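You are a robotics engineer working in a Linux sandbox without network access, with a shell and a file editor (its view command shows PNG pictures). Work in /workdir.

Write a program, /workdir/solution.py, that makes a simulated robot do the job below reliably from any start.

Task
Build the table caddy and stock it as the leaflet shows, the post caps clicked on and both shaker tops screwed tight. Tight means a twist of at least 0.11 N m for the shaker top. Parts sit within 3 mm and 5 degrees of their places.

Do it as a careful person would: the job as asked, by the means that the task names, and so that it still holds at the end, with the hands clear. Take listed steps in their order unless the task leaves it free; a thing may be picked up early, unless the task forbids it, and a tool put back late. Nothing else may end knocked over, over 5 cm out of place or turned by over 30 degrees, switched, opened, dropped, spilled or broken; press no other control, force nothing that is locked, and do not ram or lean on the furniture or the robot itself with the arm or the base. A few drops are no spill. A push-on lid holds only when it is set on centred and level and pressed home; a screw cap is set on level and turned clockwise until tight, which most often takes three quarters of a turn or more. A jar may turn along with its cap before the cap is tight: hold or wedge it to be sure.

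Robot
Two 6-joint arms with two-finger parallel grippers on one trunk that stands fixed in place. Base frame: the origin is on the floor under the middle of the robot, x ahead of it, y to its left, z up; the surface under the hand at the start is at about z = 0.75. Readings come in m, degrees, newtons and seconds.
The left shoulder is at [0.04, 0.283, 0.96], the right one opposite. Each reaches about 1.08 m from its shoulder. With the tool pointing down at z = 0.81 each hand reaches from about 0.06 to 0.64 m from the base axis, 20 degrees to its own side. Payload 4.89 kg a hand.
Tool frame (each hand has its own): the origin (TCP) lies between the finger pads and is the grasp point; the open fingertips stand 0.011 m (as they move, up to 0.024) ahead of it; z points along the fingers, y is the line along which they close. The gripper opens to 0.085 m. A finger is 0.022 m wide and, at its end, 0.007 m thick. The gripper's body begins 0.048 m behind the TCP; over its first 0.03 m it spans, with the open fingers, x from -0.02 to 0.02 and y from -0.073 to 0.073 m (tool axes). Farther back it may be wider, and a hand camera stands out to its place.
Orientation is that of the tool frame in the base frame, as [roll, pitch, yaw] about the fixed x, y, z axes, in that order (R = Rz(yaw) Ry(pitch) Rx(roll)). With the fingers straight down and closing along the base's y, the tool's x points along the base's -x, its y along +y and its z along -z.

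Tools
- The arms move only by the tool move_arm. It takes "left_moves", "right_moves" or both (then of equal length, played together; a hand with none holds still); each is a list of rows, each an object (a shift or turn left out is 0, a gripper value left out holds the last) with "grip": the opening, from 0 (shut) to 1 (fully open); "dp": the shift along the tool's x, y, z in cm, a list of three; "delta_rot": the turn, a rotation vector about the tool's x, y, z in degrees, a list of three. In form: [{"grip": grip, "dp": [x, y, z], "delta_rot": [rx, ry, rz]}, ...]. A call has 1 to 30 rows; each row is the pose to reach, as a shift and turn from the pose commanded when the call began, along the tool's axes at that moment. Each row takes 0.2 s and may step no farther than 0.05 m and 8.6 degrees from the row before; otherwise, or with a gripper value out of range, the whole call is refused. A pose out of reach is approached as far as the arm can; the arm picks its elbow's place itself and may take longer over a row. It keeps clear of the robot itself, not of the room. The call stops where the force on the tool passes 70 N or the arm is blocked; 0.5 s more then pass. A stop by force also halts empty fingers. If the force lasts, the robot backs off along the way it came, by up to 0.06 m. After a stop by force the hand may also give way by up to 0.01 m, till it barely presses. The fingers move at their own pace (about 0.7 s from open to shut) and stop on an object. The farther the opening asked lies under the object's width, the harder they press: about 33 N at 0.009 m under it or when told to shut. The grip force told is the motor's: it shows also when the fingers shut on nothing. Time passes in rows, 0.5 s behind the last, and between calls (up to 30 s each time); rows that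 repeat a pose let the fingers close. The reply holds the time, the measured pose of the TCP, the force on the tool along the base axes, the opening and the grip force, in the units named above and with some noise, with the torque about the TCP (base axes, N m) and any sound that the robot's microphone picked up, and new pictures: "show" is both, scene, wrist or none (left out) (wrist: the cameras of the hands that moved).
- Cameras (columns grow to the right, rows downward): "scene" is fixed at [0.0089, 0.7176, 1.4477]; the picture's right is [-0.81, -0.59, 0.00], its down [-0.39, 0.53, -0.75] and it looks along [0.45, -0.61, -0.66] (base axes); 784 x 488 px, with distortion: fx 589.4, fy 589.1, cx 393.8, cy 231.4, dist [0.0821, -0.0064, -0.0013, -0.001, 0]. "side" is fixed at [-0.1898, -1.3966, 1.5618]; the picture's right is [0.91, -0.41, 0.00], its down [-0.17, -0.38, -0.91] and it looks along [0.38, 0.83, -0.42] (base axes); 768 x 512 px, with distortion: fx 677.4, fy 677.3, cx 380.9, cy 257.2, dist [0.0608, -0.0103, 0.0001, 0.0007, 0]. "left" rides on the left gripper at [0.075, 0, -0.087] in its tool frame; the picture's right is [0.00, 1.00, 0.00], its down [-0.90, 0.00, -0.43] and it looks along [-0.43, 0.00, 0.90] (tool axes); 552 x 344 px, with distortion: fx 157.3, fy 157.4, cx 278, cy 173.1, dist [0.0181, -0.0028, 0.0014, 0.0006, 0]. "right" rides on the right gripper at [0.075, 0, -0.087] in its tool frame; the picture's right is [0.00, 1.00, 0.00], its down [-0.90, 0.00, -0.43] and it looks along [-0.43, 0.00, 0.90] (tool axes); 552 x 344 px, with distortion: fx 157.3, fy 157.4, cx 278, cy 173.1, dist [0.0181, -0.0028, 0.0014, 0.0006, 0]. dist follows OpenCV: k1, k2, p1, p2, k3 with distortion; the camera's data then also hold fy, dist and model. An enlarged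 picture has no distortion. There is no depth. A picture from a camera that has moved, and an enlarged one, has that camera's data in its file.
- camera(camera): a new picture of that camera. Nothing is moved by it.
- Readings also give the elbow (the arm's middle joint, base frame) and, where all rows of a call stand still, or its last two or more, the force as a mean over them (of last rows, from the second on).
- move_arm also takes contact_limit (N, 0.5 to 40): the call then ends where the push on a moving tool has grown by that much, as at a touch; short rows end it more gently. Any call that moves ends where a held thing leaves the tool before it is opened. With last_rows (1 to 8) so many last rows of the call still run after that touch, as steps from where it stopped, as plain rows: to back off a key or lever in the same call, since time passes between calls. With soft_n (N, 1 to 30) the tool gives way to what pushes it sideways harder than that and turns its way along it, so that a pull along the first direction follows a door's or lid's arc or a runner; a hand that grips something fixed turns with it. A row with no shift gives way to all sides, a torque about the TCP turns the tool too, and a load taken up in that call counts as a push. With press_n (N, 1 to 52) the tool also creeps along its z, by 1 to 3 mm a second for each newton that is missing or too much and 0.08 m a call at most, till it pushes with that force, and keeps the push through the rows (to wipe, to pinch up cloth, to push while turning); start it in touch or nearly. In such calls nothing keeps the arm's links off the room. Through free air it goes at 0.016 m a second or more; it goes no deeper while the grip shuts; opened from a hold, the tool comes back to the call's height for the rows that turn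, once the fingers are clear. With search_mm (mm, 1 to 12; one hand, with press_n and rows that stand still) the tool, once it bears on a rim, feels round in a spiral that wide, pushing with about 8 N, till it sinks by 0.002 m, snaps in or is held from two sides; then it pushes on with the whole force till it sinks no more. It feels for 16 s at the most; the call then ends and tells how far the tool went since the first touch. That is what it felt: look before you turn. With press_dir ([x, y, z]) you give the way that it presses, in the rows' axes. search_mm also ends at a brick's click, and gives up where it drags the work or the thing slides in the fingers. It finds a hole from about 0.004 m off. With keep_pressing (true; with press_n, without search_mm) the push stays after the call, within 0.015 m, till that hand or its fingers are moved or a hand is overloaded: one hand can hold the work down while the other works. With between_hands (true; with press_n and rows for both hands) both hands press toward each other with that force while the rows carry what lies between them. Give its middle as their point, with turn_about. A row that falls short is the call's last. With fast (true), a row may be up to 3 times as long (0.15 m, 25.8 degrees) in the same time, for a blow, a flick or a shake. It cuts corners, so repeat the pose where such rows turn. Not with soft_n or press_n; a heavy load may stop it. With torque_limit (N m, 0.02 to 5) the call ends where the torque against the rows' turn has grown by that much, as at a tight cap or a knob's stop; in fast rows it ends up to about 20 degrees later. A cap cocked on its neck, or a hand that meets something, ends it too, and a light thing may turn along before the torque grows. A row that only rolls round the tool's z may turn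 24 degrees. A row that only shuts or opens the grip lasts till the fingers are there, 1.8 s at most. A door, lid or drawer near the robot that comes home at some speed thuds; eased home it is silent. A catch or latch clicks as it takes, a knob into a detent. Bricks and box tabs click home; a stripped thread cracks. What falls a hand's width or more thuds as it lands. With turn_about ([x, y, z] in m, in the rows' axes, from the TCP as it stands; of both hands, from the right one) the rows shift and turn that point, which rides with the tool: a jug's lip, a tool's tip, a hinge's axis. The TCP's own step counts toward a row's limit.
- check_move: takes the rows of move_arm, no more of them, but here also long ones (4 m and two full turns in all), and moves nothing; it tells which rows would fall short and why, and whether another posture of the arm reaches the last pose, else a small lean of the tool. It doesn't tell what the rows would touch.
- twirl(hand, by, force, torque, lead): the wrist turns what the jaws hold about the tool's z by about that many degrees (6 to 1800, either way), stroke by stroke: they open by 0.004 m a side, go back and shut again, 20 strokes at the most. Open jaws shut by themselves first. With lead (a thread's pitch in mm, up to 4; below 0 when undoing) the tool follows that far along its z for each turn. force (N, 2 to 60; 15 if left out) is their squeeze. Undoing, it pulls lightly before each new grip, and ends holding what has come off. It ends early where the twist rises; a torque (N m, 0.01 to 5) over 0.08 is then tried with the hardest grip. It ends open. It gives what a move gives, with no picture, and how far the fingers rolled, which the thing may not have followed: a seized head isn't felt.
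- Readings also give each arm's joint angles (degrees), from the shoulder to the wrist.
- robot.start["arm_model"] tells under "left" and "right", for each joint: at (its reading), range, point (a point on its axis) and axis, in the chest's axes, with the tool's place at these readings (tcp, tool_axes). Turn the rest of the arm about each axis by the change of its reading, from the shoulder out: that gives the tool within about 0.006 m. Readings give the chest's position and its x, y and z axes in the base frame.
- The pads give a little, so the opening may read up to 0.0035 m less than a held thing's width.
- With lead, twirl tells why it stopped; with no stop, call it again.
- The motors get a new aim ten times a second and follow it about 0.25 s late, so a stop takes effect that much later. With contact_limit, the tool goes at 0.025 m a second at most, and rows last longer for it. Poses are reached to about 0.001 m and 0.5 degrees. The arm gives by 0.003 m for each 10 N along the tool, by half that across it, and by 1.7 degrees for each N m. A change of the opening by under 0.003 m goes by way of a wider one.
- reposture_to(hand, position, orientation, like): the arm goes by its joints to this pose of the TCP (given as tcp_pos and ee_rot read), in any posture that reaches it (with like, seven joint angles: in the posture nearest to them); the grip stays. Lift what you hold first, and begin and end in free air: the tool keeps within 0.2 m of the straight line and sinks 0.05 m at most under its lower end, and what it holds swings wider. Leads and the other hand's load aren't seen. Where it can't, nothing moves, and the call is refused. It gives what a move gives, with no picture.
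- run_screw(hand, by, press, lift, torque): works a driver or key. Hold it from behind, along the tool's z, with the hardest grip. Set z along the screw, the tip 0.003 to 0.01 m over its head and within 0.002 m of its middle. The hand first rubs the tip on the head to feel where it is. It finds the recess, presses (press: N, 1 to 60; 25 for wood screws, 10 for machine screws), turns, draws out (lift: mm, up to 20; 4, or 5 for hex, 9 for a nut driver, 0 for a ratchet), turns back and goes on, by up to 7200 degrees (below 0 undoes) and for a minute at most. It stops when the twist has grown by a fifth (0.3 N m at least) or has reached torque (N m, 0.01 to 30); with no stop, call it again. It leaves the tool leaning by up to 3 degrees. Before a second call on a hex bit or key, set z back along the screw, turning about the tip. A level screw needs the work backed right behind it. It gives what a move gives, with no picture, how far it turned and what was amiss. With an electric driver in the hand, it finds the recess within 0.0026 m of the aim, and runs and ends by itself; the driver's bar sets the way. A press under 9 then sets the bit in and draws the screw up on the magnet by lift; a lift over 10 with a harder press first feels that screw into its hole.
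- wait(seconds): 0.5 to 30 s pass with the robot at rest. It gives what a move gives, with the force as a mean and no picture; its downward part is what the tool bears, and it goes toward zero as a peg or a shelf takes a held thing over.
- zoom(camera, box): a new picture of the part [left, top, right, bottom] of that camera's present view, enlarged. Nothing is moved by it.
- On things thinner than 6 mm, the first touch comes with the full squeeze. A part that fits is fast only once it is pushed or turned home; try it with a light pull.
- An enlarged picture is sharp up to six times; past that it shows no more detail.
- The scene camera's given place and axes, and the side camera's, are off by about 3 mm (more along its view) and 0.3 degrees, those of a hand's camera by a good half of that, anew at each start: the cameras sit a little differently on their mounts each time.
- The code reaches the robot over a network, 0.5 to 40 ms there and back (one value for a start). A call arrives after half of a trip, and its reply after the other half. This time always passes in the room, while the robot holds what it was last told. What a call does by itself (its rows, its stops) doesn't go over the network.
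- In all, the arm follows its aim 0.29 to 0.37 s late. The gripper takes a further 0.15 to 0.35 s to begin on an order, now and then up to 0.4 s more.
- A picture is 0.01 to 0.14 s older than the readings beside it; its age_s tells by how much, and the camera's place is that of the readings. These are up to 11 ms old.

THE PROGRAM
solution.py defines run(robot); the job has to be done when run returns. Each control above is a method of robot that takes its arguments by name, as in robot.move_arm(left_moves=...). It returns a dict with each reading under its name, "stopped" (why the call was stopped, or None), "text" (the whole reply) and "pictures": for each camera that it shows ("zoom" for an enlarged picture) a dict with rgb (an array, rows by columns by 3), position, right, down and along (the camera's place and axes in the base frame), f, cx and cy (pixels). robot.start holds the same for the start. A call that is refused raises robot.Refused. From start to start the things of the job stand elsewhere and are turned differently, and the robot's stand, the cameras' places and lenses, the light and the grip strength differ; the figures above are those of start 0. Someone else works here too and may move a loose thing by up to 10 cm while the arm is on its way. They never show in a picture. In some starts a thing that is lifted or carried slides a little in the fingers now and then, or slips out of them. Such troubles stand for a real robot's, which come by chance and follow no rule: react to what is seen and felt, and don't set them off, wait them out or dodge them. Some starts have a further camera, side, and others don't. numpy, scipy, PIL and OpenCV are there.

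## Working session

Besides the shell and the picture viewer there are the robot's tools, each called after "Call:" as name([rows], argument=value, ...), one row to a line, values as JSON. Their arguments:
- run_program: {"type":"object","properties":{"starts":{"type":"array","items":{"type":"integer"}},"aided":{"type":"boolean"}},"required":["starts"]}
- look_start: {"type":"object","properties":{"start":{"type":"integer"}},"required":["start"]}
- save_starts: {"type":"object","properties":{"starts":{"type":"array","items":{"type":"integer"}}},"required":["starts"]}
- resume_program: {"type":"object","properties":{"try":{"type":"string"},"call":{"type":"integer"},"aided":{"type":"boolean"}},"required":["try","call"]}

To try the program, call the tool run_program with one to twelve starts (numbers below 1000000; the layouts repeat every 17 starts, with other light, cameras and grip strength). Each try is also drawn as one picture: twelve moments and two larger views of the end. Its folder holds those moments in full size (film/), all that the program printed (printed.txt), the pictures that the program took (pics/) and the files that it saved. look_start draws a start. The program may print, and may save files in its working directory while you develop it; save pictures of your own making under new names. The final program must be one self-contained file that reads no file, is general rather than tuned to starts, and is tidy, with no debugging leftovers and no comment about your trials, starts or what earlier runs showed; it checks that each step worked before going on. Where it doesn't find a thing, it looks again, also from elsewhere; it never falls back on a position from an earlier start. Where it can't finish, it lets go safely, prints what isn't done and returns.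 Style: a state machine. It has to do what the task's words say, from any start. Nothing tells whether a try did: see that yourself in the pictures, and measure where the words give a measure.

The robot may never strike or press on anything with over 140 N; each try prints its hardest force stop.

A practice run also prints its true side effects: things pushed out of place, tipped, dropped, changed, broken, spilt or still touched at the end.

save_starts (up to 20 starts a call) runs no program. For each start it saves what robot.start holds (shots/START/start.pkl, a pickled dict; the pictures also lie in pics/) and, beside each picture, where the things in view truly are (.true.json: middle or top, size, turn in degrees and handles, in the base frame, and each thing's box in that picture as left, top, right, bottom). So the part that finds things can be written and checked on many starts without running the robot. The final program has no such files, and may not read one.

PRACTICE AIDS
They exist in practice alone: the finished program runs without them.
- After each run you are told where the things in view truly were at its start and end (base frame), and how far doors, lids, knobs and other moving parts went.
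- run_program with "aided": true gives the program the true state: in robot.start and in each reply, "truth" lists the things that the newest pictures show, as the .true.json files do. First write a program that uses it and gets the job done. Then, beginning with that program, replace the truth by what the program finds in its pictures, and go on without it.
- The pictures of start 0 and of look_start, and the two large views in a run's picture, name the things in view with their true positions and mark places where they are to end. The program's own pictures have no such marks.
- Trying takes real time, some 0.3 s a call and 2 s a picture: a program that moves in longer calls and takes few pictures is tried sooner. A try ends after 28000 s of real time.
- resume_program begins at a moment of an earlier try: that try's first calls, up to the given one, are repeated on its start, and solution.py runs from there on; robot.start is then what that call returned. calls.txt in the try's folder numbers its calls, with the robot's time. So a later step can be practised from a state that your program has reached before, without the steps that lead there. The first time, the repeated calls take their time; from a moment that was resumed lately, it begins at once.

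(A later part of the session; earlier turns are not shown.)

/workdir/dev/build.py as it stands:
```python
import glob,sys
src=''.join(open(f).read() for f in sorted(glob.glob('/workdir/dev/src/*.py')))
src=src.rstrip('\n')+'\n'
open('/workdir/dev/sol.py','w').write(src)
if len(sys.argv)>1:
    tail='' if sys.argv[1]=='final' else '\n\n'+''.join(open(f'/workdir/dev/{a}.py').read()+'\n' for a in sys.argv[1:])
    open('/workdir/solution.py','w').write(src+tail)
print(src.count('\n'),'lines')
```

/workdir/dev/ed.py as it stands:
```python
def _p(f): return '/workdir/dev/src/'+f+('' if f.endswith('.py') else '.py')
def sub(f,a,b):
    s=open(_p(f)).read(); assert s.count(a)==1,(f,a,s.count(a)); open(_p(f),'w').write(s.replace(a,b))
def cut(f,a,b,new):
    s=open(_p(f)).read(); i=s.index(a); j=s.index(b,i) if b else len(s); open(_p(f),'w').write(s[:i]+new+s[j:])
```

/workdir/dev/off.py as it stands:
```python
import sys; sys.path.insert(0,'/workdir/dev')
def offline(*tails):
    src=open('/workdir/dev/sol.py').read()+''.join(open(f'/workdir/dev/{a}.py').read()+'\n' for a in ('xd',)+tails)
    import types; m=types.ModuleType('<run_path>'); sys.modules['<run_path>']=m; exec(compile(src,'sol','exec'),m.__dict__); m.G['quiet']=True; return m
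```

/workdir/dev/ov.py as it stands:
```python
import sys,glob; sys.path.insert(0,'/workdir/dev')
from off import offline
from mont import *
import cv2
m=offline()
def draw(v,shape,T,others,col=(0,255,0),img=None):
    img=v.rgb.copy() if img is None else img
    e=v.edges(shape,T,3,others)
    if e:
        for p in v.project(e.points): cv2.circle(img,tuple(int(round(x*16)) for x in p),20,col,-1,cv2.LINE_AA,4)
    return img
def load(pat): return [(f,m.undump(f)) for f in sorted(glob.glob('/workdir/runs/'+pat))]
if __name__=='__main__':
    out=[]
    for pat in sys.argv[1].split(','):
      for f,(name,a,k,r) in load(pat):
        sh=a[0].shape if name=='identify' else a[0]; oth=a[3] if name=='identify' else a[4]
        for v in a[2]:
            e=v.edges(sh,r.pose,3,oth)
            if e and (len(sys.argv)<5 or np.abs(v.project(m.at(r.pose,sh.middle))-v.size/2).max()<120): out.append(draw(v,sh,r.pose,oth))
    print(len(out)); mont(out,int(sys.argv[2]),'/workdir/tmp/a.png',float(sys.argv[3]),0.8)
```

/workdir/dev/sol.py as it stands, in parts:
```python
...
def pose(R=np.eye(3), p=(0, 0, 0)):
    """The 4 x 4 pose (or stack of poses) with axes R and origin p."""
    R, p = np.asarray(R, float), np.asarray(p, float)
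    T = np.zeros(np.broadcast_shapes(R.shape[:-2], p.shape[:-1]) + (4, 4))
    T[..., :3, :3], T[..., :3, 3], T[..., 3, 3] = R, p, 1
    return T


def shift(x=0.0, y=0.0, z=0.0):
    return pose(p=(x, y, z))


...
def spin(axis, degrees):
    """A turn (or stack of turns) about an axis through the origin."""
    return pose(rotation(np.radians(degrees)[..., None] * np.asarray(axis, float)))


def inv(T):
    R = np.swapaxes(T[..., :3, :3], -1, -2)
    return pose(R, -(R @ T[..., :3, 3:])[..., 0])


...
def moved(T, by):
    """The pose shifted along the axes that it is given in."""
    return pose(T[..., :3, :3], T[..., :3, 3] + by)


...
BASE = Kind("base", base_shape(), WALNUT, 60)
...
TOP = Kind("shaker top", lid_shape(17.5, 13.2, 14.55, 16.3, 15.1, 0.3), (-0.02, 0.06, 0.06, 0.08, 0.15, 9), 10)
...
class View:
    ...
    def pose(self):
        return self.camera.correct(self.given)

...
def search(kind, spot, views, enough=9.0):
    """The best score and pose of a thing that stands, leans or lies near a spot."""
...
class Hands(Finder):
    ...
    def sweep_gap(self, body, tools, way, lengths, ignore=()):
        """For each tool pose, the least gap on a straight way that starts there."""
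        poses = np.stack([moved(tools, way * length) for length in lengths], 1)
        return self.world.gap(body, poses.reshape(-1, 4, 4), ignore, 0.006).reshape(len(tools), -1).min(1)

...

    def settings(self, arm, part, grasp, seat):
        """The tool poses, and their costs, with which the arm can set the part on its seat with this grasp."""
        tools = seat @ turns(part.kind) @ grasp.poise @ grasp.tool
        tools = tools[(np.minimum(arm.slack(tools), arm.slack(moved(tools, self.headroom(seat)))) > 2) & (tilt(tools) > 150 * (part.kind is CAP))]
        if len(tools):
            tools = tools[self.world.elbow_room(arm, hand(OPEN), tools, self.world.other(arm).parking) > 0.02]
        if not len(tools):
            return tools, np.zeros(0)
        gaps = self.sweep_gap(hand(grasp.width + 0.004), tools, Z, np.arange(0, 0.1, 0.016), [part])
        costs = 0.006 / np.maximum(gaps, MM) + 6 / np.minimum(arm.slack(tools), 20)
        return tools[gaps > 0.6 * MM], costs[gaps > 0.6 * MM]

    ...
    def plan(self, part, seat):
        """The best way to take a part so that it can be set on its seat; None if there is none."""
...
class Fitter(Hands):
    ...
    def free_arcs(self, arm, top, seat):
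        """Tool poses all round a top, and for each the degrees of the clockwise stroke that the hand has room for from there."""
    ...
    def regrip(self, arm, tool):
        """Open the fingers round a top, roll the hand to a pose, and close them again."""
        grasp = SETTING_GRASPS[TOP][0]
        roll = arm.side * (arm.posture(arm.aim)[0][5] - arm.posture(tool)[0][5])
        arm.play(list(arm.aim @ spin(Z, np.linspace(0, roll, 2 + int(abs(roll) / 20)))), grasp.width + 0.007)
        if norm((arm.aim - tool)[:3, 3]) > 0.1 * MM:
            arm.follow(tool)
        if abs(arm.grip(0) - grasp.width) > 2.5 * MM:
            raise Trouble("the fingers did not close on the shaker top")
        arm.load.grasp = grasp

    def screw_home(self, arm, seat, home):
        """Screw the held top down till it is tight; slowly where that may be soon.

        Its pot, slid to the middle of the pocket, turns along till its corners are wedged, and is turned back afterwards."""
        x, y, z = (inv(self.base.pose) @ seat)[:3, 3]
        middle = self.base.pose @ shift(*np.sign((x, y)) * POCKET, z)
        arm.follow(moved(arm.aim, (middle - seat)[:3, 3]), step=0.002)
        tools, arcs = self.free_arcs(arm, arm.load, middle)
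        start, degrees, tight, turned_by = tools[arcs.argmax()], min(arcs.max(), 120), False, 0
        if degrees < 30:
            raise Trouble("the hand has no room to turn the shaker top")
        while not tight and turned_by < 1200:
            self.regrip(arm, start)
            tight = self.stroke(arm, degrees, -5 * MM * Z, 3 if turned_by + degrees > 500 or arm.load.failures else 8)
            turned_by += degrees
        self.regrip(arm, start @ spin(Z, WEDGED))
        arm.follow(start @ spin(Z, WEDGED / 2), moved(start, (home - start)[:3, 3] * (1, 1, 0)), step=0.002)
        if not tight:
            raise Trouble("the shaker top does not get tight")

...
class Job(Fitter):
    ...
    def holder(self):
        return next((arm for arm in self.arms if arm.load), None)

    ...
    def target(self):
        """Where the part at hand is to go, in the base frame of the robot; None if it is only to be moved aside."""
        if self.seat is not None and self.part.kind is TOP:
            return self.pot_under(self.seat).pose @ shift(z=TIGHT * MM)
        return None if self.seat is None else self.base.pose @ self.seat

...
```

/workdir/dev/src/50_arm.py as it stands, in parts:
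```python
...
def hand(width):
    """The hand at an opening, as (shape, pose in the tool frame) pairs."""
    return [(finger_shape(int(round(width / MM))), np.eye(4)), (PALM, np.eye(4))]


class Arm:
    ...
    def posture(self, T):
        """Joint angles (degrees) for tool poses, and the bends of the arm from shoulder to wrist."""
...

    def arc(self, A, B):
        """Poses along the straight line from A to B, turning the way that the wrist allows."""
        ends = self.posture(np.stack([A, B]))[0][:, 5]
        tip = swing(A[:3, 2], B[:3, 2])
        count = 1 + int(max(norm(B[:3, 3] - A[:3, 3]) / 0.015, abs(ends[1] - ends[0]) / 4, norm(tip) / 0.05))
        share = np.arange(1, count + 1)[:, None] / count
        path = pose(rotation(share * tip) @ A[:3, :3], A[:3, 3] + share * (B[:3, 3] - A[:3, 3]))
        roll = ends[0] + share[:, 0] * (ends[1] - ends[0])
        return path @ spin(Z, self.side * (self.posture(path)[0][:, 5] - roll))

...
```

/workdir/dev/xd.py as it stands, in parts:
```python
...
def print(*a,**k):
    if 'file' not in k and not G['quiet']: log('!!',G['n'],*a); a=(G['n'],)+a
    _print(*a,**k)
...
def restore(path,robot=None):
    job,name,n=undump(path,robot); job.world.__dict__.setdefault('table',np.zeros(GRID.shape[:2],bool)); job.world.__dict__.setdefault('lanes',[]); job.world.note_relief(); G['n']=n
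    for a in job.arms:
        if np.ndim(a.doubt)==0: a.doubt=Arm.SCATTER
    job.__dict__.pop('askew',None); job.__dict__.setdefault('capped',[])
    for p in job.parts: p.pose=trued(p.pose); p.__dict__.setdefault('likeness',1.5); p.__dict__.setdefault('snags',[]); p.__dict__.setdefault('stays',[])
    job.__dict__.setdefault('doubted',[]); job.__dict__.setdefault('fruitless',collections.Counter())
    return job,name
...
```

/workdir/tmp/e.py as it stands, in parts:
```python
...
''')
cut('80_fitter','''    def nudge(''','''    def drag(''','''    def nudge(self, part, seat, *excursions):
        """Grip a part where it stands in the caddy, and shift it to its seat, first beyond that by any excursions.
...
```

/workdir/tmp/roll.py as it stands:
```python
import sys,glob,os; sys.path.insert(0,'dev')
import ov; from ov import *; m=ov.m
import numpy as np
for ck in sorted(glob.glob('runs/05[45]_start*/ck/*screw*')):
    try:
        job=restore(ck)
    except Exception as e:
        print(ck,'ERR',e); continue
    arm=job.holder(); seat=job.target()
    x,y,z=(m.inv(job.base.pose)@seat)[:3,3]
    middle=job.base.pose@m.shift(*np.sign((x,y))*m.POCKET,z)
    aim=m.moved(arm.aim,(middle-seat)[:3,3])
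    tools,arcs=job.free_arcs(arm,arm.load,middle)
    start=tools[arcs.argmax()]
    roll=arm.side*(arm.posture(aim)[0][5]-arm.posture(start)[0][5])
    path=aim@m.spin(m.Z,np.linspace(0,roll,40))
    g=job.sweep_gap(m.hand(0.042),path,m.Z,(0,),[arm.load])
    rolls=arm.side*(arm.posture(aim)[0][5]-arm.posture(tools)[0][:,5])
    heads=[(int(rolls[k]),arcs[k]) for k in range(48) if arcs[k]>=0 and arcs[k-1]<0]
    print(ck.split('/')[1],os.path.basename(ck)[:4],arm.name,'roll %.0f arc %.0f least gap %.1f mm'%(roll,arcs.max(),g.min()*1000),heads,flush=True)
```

```bash
cd /workdir && sed -i 's/job=restore(ck)/job,_=m.restore(os.path.abspath(ck))/' tmp/roll.py && timeout 200 python3 tmp/roll.py
```

```text
054_start156 0707 right roll -220 arc 120 least gap -9.3 mm [(-220, np.float64(120.0)), (-40, np.float64(120.0))]
054_start156 0753 right roll -91 arc 120 least gap 4.5 mm [(-165, np.float64(15.0)), (-90, np.float64(120.0)), (89, np.float64(67.5))]
054_start157 0689 right roll -220 arc 120 least gap -8.6 mm [(-220, np.float64(120.0)), (-40, np.float64(120.0))]
054_start157 0737 right roll -41 arc 120 least gap 3.8 mm [(-108, np.float64(7.5)), (-41, np.float64(120.0)), (138, np.float64(75.0))]
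054_start159 0673 right roll -40 arc 120 least gap 5.6 mm [(-205, np.float64(105.0)), (-40, np.float64(120.0))]
054_start159 0731 right roll -92 arc 120 least gap 3.4 mm [(-92, np.float64(120.0)), (87, np.float64(120.0))]
054_start160 0662 right roll -40 arc 120 least gap 3.7 mm [(-39, np.float64(120.0)), (140, np.float64(45.0)), (-144, np.float64(45.0))]
054_start160 0715 right roll 118 arc 120 least gap -9.2 mm [(118, np.float64(120.0)), (-54, np.float64(112.5))]
054_start161 0653 left roll -40 arc 120 least gap 4.6 mm [(-205, np.float64(105.0)), (-40, np.float64(120.0))]
054_start161 0699 right roll -40 arc 120 least gap 4.2 mm [(-122, np.float64(22.5)), (-39, np.float64(120.0)), (140, np.float64(67.5))]
054_start162 0640 right roll -220 arc 120 least gap -9.5 mm [(-220, np.float64(120.0)), (-40, np.float64(112.5))]
054_start162 0695 left roll -222 arc 120 least gap -9.3 mm [(-222, np.float64(120.0)), (-42, np.float64(120.0))]
054_start162 0748 left roll -71 arc 120 least gap 4.4 mm [(-70, np.float64(120.0)), (109, np.float64(120.0))]
054_start164 0651 right roll -40 arc 60 least gap 4.6 mm [(260, np.float64(0.0)), (-39, np.float64(60.0)), (42, np.float64(15.0)), (80, np.float64(0.0)), (140, np.float64(60.0)), (222, np.float64(15.0))]
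054_start164 0721 right roll -92 arc 120 least gap 3.1 mm [(-167, np.float64(15.0)), (-92, np.float64(120.0)), (87, np.float64(67.5))]
055_start165 0670 right roll -40 arc 120 least gap 4.3 mm [(140, np.float64(30.0)), (-152, np.float64(52.5)), (-39, np.float64(120.0))]
055_start165 0728 right roll -92 arc 120 least gap 3.5 mm [(-257, np.float64(105.0)), (-92, np.float64(120.0))]
055_start166 0705 right roll -39 arc 120 least gap 4.3 mm [(-39, np.float64(120.0)), (140, np.float64(112.5))]
055_start166 0752 right roll -93 arc 120 least gap 3.5 mm [(-175, np.float64(22.5)), (-93, np.float64(120.0)), (86, np.float64(60.0))]
055_start167 0643 right roll -221 arc 120 least gap -9.6 mm [(-220, np.float64(120.0)), (-40, np.float64(112.5))]
055_start167 0700 right roll -45 arc 120 least gap 5.2 mm [(-127, np.float64(22.5)), (-44, np.float64(120.0)), (135, np.float64(67.5))]
055_start168 0651 right roll -39 arc 120 least gap 5.3 mm [(-39, np.float64(120.0)), (140, np.float64(120.0))]
055_start168 0696 right roll -48 arc 68 least gap 4.9 mm [(132, np.float64(15.0)), (-175, np.float64(15.0)), (-100, np.float64(0.0)), (-85, np.float64(22.5)), (-47, np.float64(67.5)), (79, np.float64(0.0)), (94, np.float64(22.5))]
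055_start170 0789 left roll -41 arc 120 least gap 3.2 mm [(-190, np.float64(90.0)), (-40, np.float64(120.0))]
055_start170 0849 right roll -227 arc 120 least gap -8.1 mm [(-309, np.float64(22.5)), (-226, np.float64(120.0)), (-46, np.float64(67.5))]
055_start170 0905 left roll -108 arc 120 least gap 3.1 mm [(-107, np.float64(120.0)), (72, np.float64(120.0))]
055_start171 0712 left roll -227 arc 120 least gap -8.3 mm [(-227, np.float64(120.0)), (-47, np.float64(112.5))]
055_start171 0773 right roll -46 arc 120 least gap 3.0 mm [(-45, np.float64(120.0)), (-210, np.float64(105.0))]
055_start172 0626 left roll -40 arc 120 least gap 3.5 mm [(-204, np.float64(105.0)), (-39, np.float64(120.0))]
055_start172 0672 right roll -92 arc 120 least gap 3.7 mm [(-174, np.float64(22.5)), (-92, np.float64(120.0)), (87, np.float64(67.5))]
055_start173 0710 right roll -227 arc 120 least gap -9.6 mm [(-227, np.float64(120.0)), (-47, np.float64(120.0))]
055_start173 0758 right roll -46 arc 120 least gap 4.8 mm [(-121, np.float64(15.0)), (-46, np.float64(120.0)), (133, np.float64(67.5))]
055_start175 0643 right roll -40 arc 120 least gap 4.9 mm [(-39, np.float64(120.0)), (140, np.float64(52.5)), (-137, np.float64(37.5))]
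055_start175 0691 right roll -41 arc 120 least gap 4.2 mm [(-40, np.float64(120.0)), (-198, np.float64(97.5))]
055_start180 0648 right roll -40 arc 68 least gap 3.5 mm [(-39, np.float64(67.5)), (42, np.float64(22.5)), (80, np.float64(0.0)), (140, np.float64(67.5)), (222, np.float64(15.0))]
055_start180 0708 right roll -93 arc 120 least gap 3.6 mm [(-197, np.float64(45.0)), (-92, np.float64(120.0)), (87, np.float64(45.0))]
```

```bash
cd /workdir && python3 - <<'EOF'
import sys; sys.path.insert(0,'dev')
from ed import *
sub('50_arm','''    def arc(self, A, B):''','''    def roll(self, A, B):
        """The degrees, clockwise along the fingers, by which the wrist rolls from one tool pose to another."""
        return self.side * (self.posture(A)[0][..., 5] - self.posture(B)[0][..., 5])

    def arc(self, A, B):''')
sub('80_fitter','''        roll = arm.side * (arm.posture(arm.aim)[0][5] - arm.posture(tool)[0][5])
''','''        roll = arm.roll(arm.aim, tool)
''')
sub('80_fitter','''    def settings(self, arm, part, grasp, seat):
        """For a top''','''    def own_arc(self, arm, tool, tools, arcs):
        """Of the free arcs, the longest that a tool pose lies in, as its start and degrees: the handle bars the way to the others."""
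        back = arm.roll(tools, tool)
        arcs = arcs * ((back > -8) & (back < arcs + 8))
        return tools[arcs.argmax()], min(arcs.max(), 120)

    def takings(self, arm, part, grasp):
        """A top that is on its pot is taken only where the hand has room to turn it."""
        plans = super().takings(arm, part, grasp)
        if part.kind is not TOP or part.loose or not plans:
            return plans
        free = self.free_arcs(arm, part, part.pose)
        return [plan for plan in plans if self.own_arc(arm, plan.tool, *free)[1] > 40]

    def settings(self, arm, part, grasp, seat):
        """For a top''')
sub('80_fitter','''        tools, arcs = self.free_arcs(arm, arm.load, middle)
        start, degrees, tight, turned_by = tools[arcs.argmax()], min(arcs.max(), 120), False, 0
''','''        start, degrees = self.own_arc(arm, arm.aim, *self.free_arcs(arm, arm.load, middle))
        tight, turned_by = False, 0
''')
EOF
grep -n "\.roll\b\|def posture" -A0 dev/src/*.py; grep -n "def posture" -A22 dev/src/50_arm.py; grep -n "def loose" -A3 dev/src/*.py; grep -n "def found_seated" -A16 dev/src/*.py; grep -n "SETTING_GRASPS = " -A14 dev/src/70_grasp.py
python3 dev/build.py >/dev/null
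cat > tmp/roll2.py <<'EOF'
import sys,glob,os; sys.path.insert(0,'dev')
import ov; m=ov.m
import numpy as np
for ck in sorted(glob.glob('runs/05[345]_start*/ck/*screw*')):
    job,_=m.restore(os.path.abspath(ck))
    arm=job.holder(); seat=job.target()
    x,y,z=(m.inv(job.base.pose)@seat)[:3,3]
    middle=job.base.pose@m.shift(*np.sign((x,y))*m.POCKET,z)
    aim=m.moved(arm.aim,(middle-seat)[:3,3])
    start,deg=job.own_arc(arm,aim,*job.free_arcs(arm,arm.load,middle))
    roll=arm.roll(aim,start)
    g=job.sweep_gap(m.hand(0.042),aim@m.spin(m.Z,np.linspace(0,roll,40)),m.Z,(0,),[arm.load])
    print(ck.split('/')[1][-3:],'%.0f/%.0f/%.1f'%(roll,deg,g.min()*1000),end=' | ',flush=True)
print()
for ck in sorted(glob.glob('runs/05[345]_start*/ck/*resume*')):
    job,_=m.restore(os.path.abspath(ck))
    top=job.part; top.pose=job.target()
    p=job.plan(top,job.target())
    print(ck, top.loose, p and (p.arm.name,round(p.cost,1),p.opening,job.own_arc(p.arm,p.tool,*job.free_arcs(p.arm,top,top.pose))[1]))
EOF
timeout 250 python3 tmp/roll2.py
```

```text
dev/src/20_shape.py:55:        normals = np.cross(Y, unit(np.roll(points, -1, 0) - points))
--
dev/src/50_arm.py:87:    def posture(self, T):
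--
dev/src/80_fitter.py:76:        lengths = np.array([np.argmin(np.append(np.roll(free, -k), False)) for k in range(len(free))])
--
dev/src/80_fitter.py:81:        back = arm.roll(tools, tool)
--
dev/src/80_fitter.py:119:        roll = arm.roll(arm.aim, tool)
87:    def posture(self, T):
88-        """Joint angles (degrees) for tool poses, and the bends of the arm from shoulder to wrist."""
89-        z = T[..., :3, 2]
90-        wrist = T[..., :3, 3] - self.tool * z
91-        out = wrist - self.shoulder
92-        swivel = np.arctan2(out[..., 1], out[..., 0]) - np.arcsin(np.clip(self.offset / norm(out[..., :2]), -1, 1))
93-        ahead = np.stack([np.cos(swivel), np.sin(swivel), 0 * swivel], -1)
94-        across = np.cross(Z, ahead)
95-        link = unit(np.cross(z, across))
96-        r, h = np.sum((out - self.knuckle * link) * ahead, -1), (out - self.knuckle * link)[..., 2]
97-        bend = np.arccos(np.clip((r * r + h * h - self.upper ** 2 - self.fore ** 2) / (2 * self.upper * self.fore), -1, 1))
98-        lean = np.arctan2(r, h) - np.arctan2(self.fore * np.sin(bend), self.upper + self.fore * np.cos(bend))
99-        pitch = lean + bend + np.arctan2(link[..., 2], np.sum(link * ahead, -1))
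100-        splay = math.pi / 2 + self.side * np.arcsin(np.clip(np.sum(z * across, -1), -1, 1))
101-        back = -T[..., :3, 0]
102-        roll = self.side * np.arctan2(-np.sum(np.cross(link, back) * z, -1), np.sum(link * back, -1))
103-        elbow = self.shoulder + self.upper * (np.sin(lean)[..., None] * ahead + np.cos(lean)[..., None] * Z)
104-        inner = wrist - self.knuckle * link
105-        aside = self.offset * across
106-        chain = np.stack([self.shoulder + aside, elbow + aside, elbow, inner - aside, inner, wrist], -2)
107-        return np.degrees(np.stack([-self.side * swivel, lean, bend, pitch, splay, roll], -1)), chain
108-
109-    def slack(self, T):
dev/src/60_world.py:16:    def loose(self):
dev/src/60_world.py-17-        return self.seat is None and self.kind not in (*FLAT, LEAFLET)
dev/src/60_world.py-18-
dev/src/60_world.py-19-    @property
--
dev/src/67_finder.py:19:    def loose(self, *kinds):
dev/src/67_finder.py-20-        return [part for part in self.parts if part.loose and part.kind in kinds]
dev/src/67_finder.py-21-
dev/src/67_finder.py-22-    def screens(self, *parts):
dev/src/67_finder.py:215:    def found_seated(self, part):
dev/src/67_finder.py-216-        """Whether a close look shows a part in its place in the caddy after all; if not, it counts as loose again."""
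dev/src/67_finder.py-217-        seat, part.seat, part.sure = part.seat, None, False
dev/src/67_finder.py-218-        if self.study(part) and norm((part.pose - self.base.pose @ seat)[:3, 3]) < 0.009 and tilt(part.pose) < 5:
dev/src/67_finder.py-219-            part.seat = seat
dev/src/67_finder.py-220-            part.pose = min(part.pose @ turns(part.kind), key=lambda T: angle_between(T, self.base.pose @ seat))
dev/src/67_finder.py-221-        return part.seat is not None
31:SETTING_GRASPS = {
32-    LONG: both_ways([pinch((x, 0, 55), 5, 24) for x in (0, 74, 84)]),
33-    END: both_ways([pinch((x, 0, 55), 5, 24) for x in (0, 25)]),
34-    HANDLE: [pinch((0, 0, 150), 5, 44)],
35-    DIVIDER: both_ways([pinch((x, 0, 55), 5, bite, lean) for x, bite, lean in ((25, 22, 20), (28, 13, 0))]),
36-    CAP: [pinch((x, 0, 14.5), 24, bite, lean) for x, bite, lean in ((0, 11, 0), (0, 8, 0), (3.5, 9, 20), (-3.5, 9, -20))],
37-    TOP: [pinch((0, 0, 16.3), 35, 10)],
38-    WAD: both_ways([corner_pinch(WAD, 2.5, 1.5, 20), corner_pinch(WAD, 2.8, 6, 20)]),
39-    CARTON: both_ways([corner_pinch(CARTON, 4.2, 13.5, 10), corner_pinch(CARTON, 4.5, 17, 11)]),
40-    **dict.fromkeys(POTS, POT_PINCHES),
41-    SHAKER: [grasp._replace(tool=spin(Z, turn) @ grasp.tool) for grasp in [pinch((0, 0, TIGHT + 16.3), 35, 10)] for turn in range(0, 90, 15)]}
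42-
43-
44-def turns(kind):
45-    """The turns about its upright axis that leave a part as it was."""
140 -40/120/3.6 | 140 -100/120/3.3 | 141 -40/120/4.1 | 141 -55/98/4.9 | 143 -40/120/4.4 | 143 -48/120/3.3 | 144 -47/120/4.6 | 144 -85/120/3.9 | 144 -80/120/4.3 | 145 -41/112/4.2 | 145 -92/120/3.6 | 145 -68/120/3.8 | 146 -40/98/5.1 | 146 -100/120/4.2 | 149 -40/120/4.1 | 149 -48/120/2.9 | 150 -40/112/3.4 | 150 -99/120/4.8 | 151 -40/120/3.8 | 151 -59/120/1.7 | 152 -40/120/3.8 | 152 -92/120/4.4 | 156 -40/120/3.7 | 156 -91/120/4.5 | 157 -40/120/3.7 | 157 -41/120/3.8 | 159 -40/120/5.6 | 159 -92/120/3.4 | 160 -40/120/3.7 | 160 -54/112/5.6 | 161 -40/120/4.6 | 161 -40/120/4.2 | 162 -40/112/4.4 | 162 -42/120/4.5 | 162 -71/120/4.4 | 164 -40/60/4.6 | 164 -92/120/3.1 | 165 -40/120/4.3 | 165 -92/120/3.5 | 166 -39/120/4.3 | 166 -93/120/3.5 | 167 -41/112/4.5 | 167 -45/120/5.2 | 168 -39/120/5.3 | 168 -48/68/4.9 | 170 -41/120/3.2 | 170 -47/68/4.7 | 170 -108/120/3.1 | 171 -47/112/4.0 | 171 -46/120/3.0 | 172 -40/120/3.5 | 172 -92/120/3.7 | 173 -47/120/3.2 | 173 -46/120/4.8 | 175 -40/120/4.9 | 175 -41/120/4.2 | 180 -40/68/3.5 | 180 -93/120/3.6 | 
runs/053_start144/ck/0737_resume_1129.8.pkl False ('left', np.float64(3.1), 0.049, np.float64(97.5))
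runs/053_start144/ck/0768_resume_1158.7.pkl False ('left', np.float64(2.9), 0.049, np.float64(97.5))
runs/053_start145/ck/0750_resume_1181.3.pkl False ('left', np.float64(2.9), 0.049, np.float64(112.5))
runs/053_start145/ck/0780_resume_1210.8.pkl False ('left', np.float64(2.8), 0.049, np.float64(112.5))
runs/054_start162/ck/0704_resume_1279.3.pkl False ('left', np.float64(2.9), 0.049, np.float64(112.5))
runs/054_start162/ck/0734_resume_1314.1.pkl False ('left', np.float64(2.8), 0.049, np.float64(112.5))
runs/055_start170/ck/0858_resume_1341.9.pkl False ('left', np.float64(2.9), 0.049, np.float64(112.5))
runs/055_start170/ck/0889_resume_1376.6.pkl False ('left', np.float64(2.7), 0.049, np.float64(112.5))
```

```bash
cd /workdir && python3 - <<'EOF'
import glob,re,math
for f in sorted(glob.glob('runs/05[345]_start*/log.txt')):
    hist=[];out=[]
    for l in open(f):
        if l.startswith('=='):
            p=l.split(); 
            if p[2] in('fit','screw','adjust','take','regrasp'): hist.append(p[2]+':'+' '.join(p[8:])[:8])
        m=re.search(r'> (\d+) match_caddy BASE sup ([\d.]+) n \d+ d=\((\S+) (\S+) (\S+)\) r=\(\S+ \S+ (\S+)\)',l)
        if m:
            d=math.hypot(float(m[3]),float(m[4]))
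            if (d>2.5 or abs(float(m[6]))>1.2) and float(m[2])>.3: out.append('%s: %.1fmm %s° after %s'%(m[1],d,m[6],[h for h in hist if not h.startswith('take')][-3:]))
            hist=hist[-6:]
    if out: print(f.split('/')[1],*out,sep='\n    ')
EOF
grep -h "leant" runs/05[345]_start*/log.txt | wc -l; grep -l "leant" runs/05[345]_start*/log.txt; grep -n "get out of the way" -B12 -A3 dev/src/65_moves.py
```

```text
053_start144
    743: 34.8mm -9.0° after ['screw:shaker t', 'fit:shaker t', 'screw:shaker t']
    762: 34.8mm -9.1° after ['screw:shaker t', 'fit:shaker t', 'screw:shaker t']
053_start145
    756: 27.0mm -6.8° after ['screw:shaker t', 'fit:shaker t', 'screw:shaker t']
    774: 26.8mm -6.8° after ['screw:shaker t', 'fit:shaker t', 'screw:shaker t']
054_start162
    710: 30.1mm -13.3° after ['screw:shaker t', 'fit:shaker t', 'screw:shaker t']
    728: 29.7mm -13.3° after ['screw:shaker t', 'fit:shaker t', 'screw:shaker t']
055_start170
    177: 2.8mm 0.5° after ['fit:long boa', 'fit:long boa']
    864: 30.7mm -12.8° after ['screw:shaker t', 'fit:shaker t', 'screw:shaker t']
    883: 30.2mm -12.8° after ['screw:shaker t', 'fit:shaker t', 'screw:shaker t']
2
runs/055_start169/log.txt
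35-        if not arm.follow(*legs, width=width, rest=rest):
36-            raise Trouble(f"the {arm.name} arm was stopped on its way")
37-
38-    def park(self, arm):
39-        """Take the arm out of the way; if the other one bars that, it draws back first."""
40-        if arm.parked:
41-            return
42-        legs, other = self.world.route(arm, arm.parking), self.world.other(arm)
43-        if legs is None and (back := self.world.route(other, other.rest, squeeze=True)):
44-            other.follow(*back, rest=0)
45-        legs = legs or self.world.route(arm, arm.parking, squeeze=True)
46-        if legs is None or not arm.follow(*legs, rest=0):
47:            raise Trouble(f"the {arm.name} arm cannot get out of the way")
48-
49-    def zoom(self, arm, box):
50-        picture = self.link.call("zoom", camera=arm.name, box=[float(edge) for edge in box])["pictures"]["zoom"]
```

```bash
cd /workdir && timeout 200 python3 dev/fake.py "[8,0]" | cut -c1-600; python3 dev/build.py final && md5sum solution.py && diff dev/old/solution_056.py solution.py; python3 -c "import ast;ast.parse(open('/workdir/solution.py').read())"
```

```text
The caddy is built and stocked.
8 long:l3 long:l4 end:l3 end:l3 hand:l3 divi:l3 divi:l3 post:r3 ->(420 -200) post:r3 post:l3 post:r3 post:r3 salt:l4 chil:r4 pepp:r4 toot:r4 shak:l4 arc120 shak:r4 arc120 suga:r5 napk:r5 | 821s sim, 194 zooms, 47 cpu
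The caddy is built and stocked.
0 long:l3 long:l4 end:l3 end:l3 hand:l3 divi:l3 divi:l3 post:r3 post:r3 post:r3 post:r3 salt:l4 chil:r4 pepp:l4 toot:l6 shak:r4 ->(316 20) shak:l7 arc120 shak:r4 arc120 suga:r5 napk:r5 | 849s sim, 195 zooms, 45 cpu
2435 lines
838999ba8a0b5db957cd74547185d1fc  solution.py
973a974,977
>     def roll(self, A, B):
>         """The degrees, clockwise along the fingers, by which the wrist rolls from one tool pose to another."""
>         return self.side * (self.posture(A)[0][..., 5] - self.posture(B)[0][..., 5])
> 
2025a2030,2043
>     def own_arc(self, arm, tool, tools, arcs):
>         """Of the free arcs, the longest that a tool pose lies in, as its start and degrees: the handle bars the way to the others."""
>         back = arm.roll(tools, tool)
>         arcs = arcs * ((back > -8) & (back < arcs + 8))
>         return tools[arcs.argmax()], min(arcs.max(), 120)
> 
>     def takings(self, arm, part, grasp):
>         """A top that is on its pot is taken only where the hand has room to turn it."""
>         plans = super().takings(arm, part, grasp)
>         if part.kind is not TOP or part.loose or not plans:
>             return plans
>         free = self.free_arcs(arm, part, part.pose)
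>         return [plan for plan in plans if self.own_arc(arm, plan.tool, *free)[1] > 40]
> 
2052c2070
<         roll = arm.side * (arm.posture(arm.aim)[0][5] - arm.posture(tool)[0][5])
---
>         roll = arm.roll(arm.aim, tool)
2067,2068c2085,2086
<         tools, arcs = self.free_arcs(arm, arm.load, middle)
<         start, degrees, tight, turned_by = tools[arcs.argmax()], min(arcs.max(), 120), False, 0
---
>         start, degrees = self.own_arc(arm, arm.aim, *self.free_arcs(arm, arm.load, middle))
>         tight, turned_by = False, 0
```

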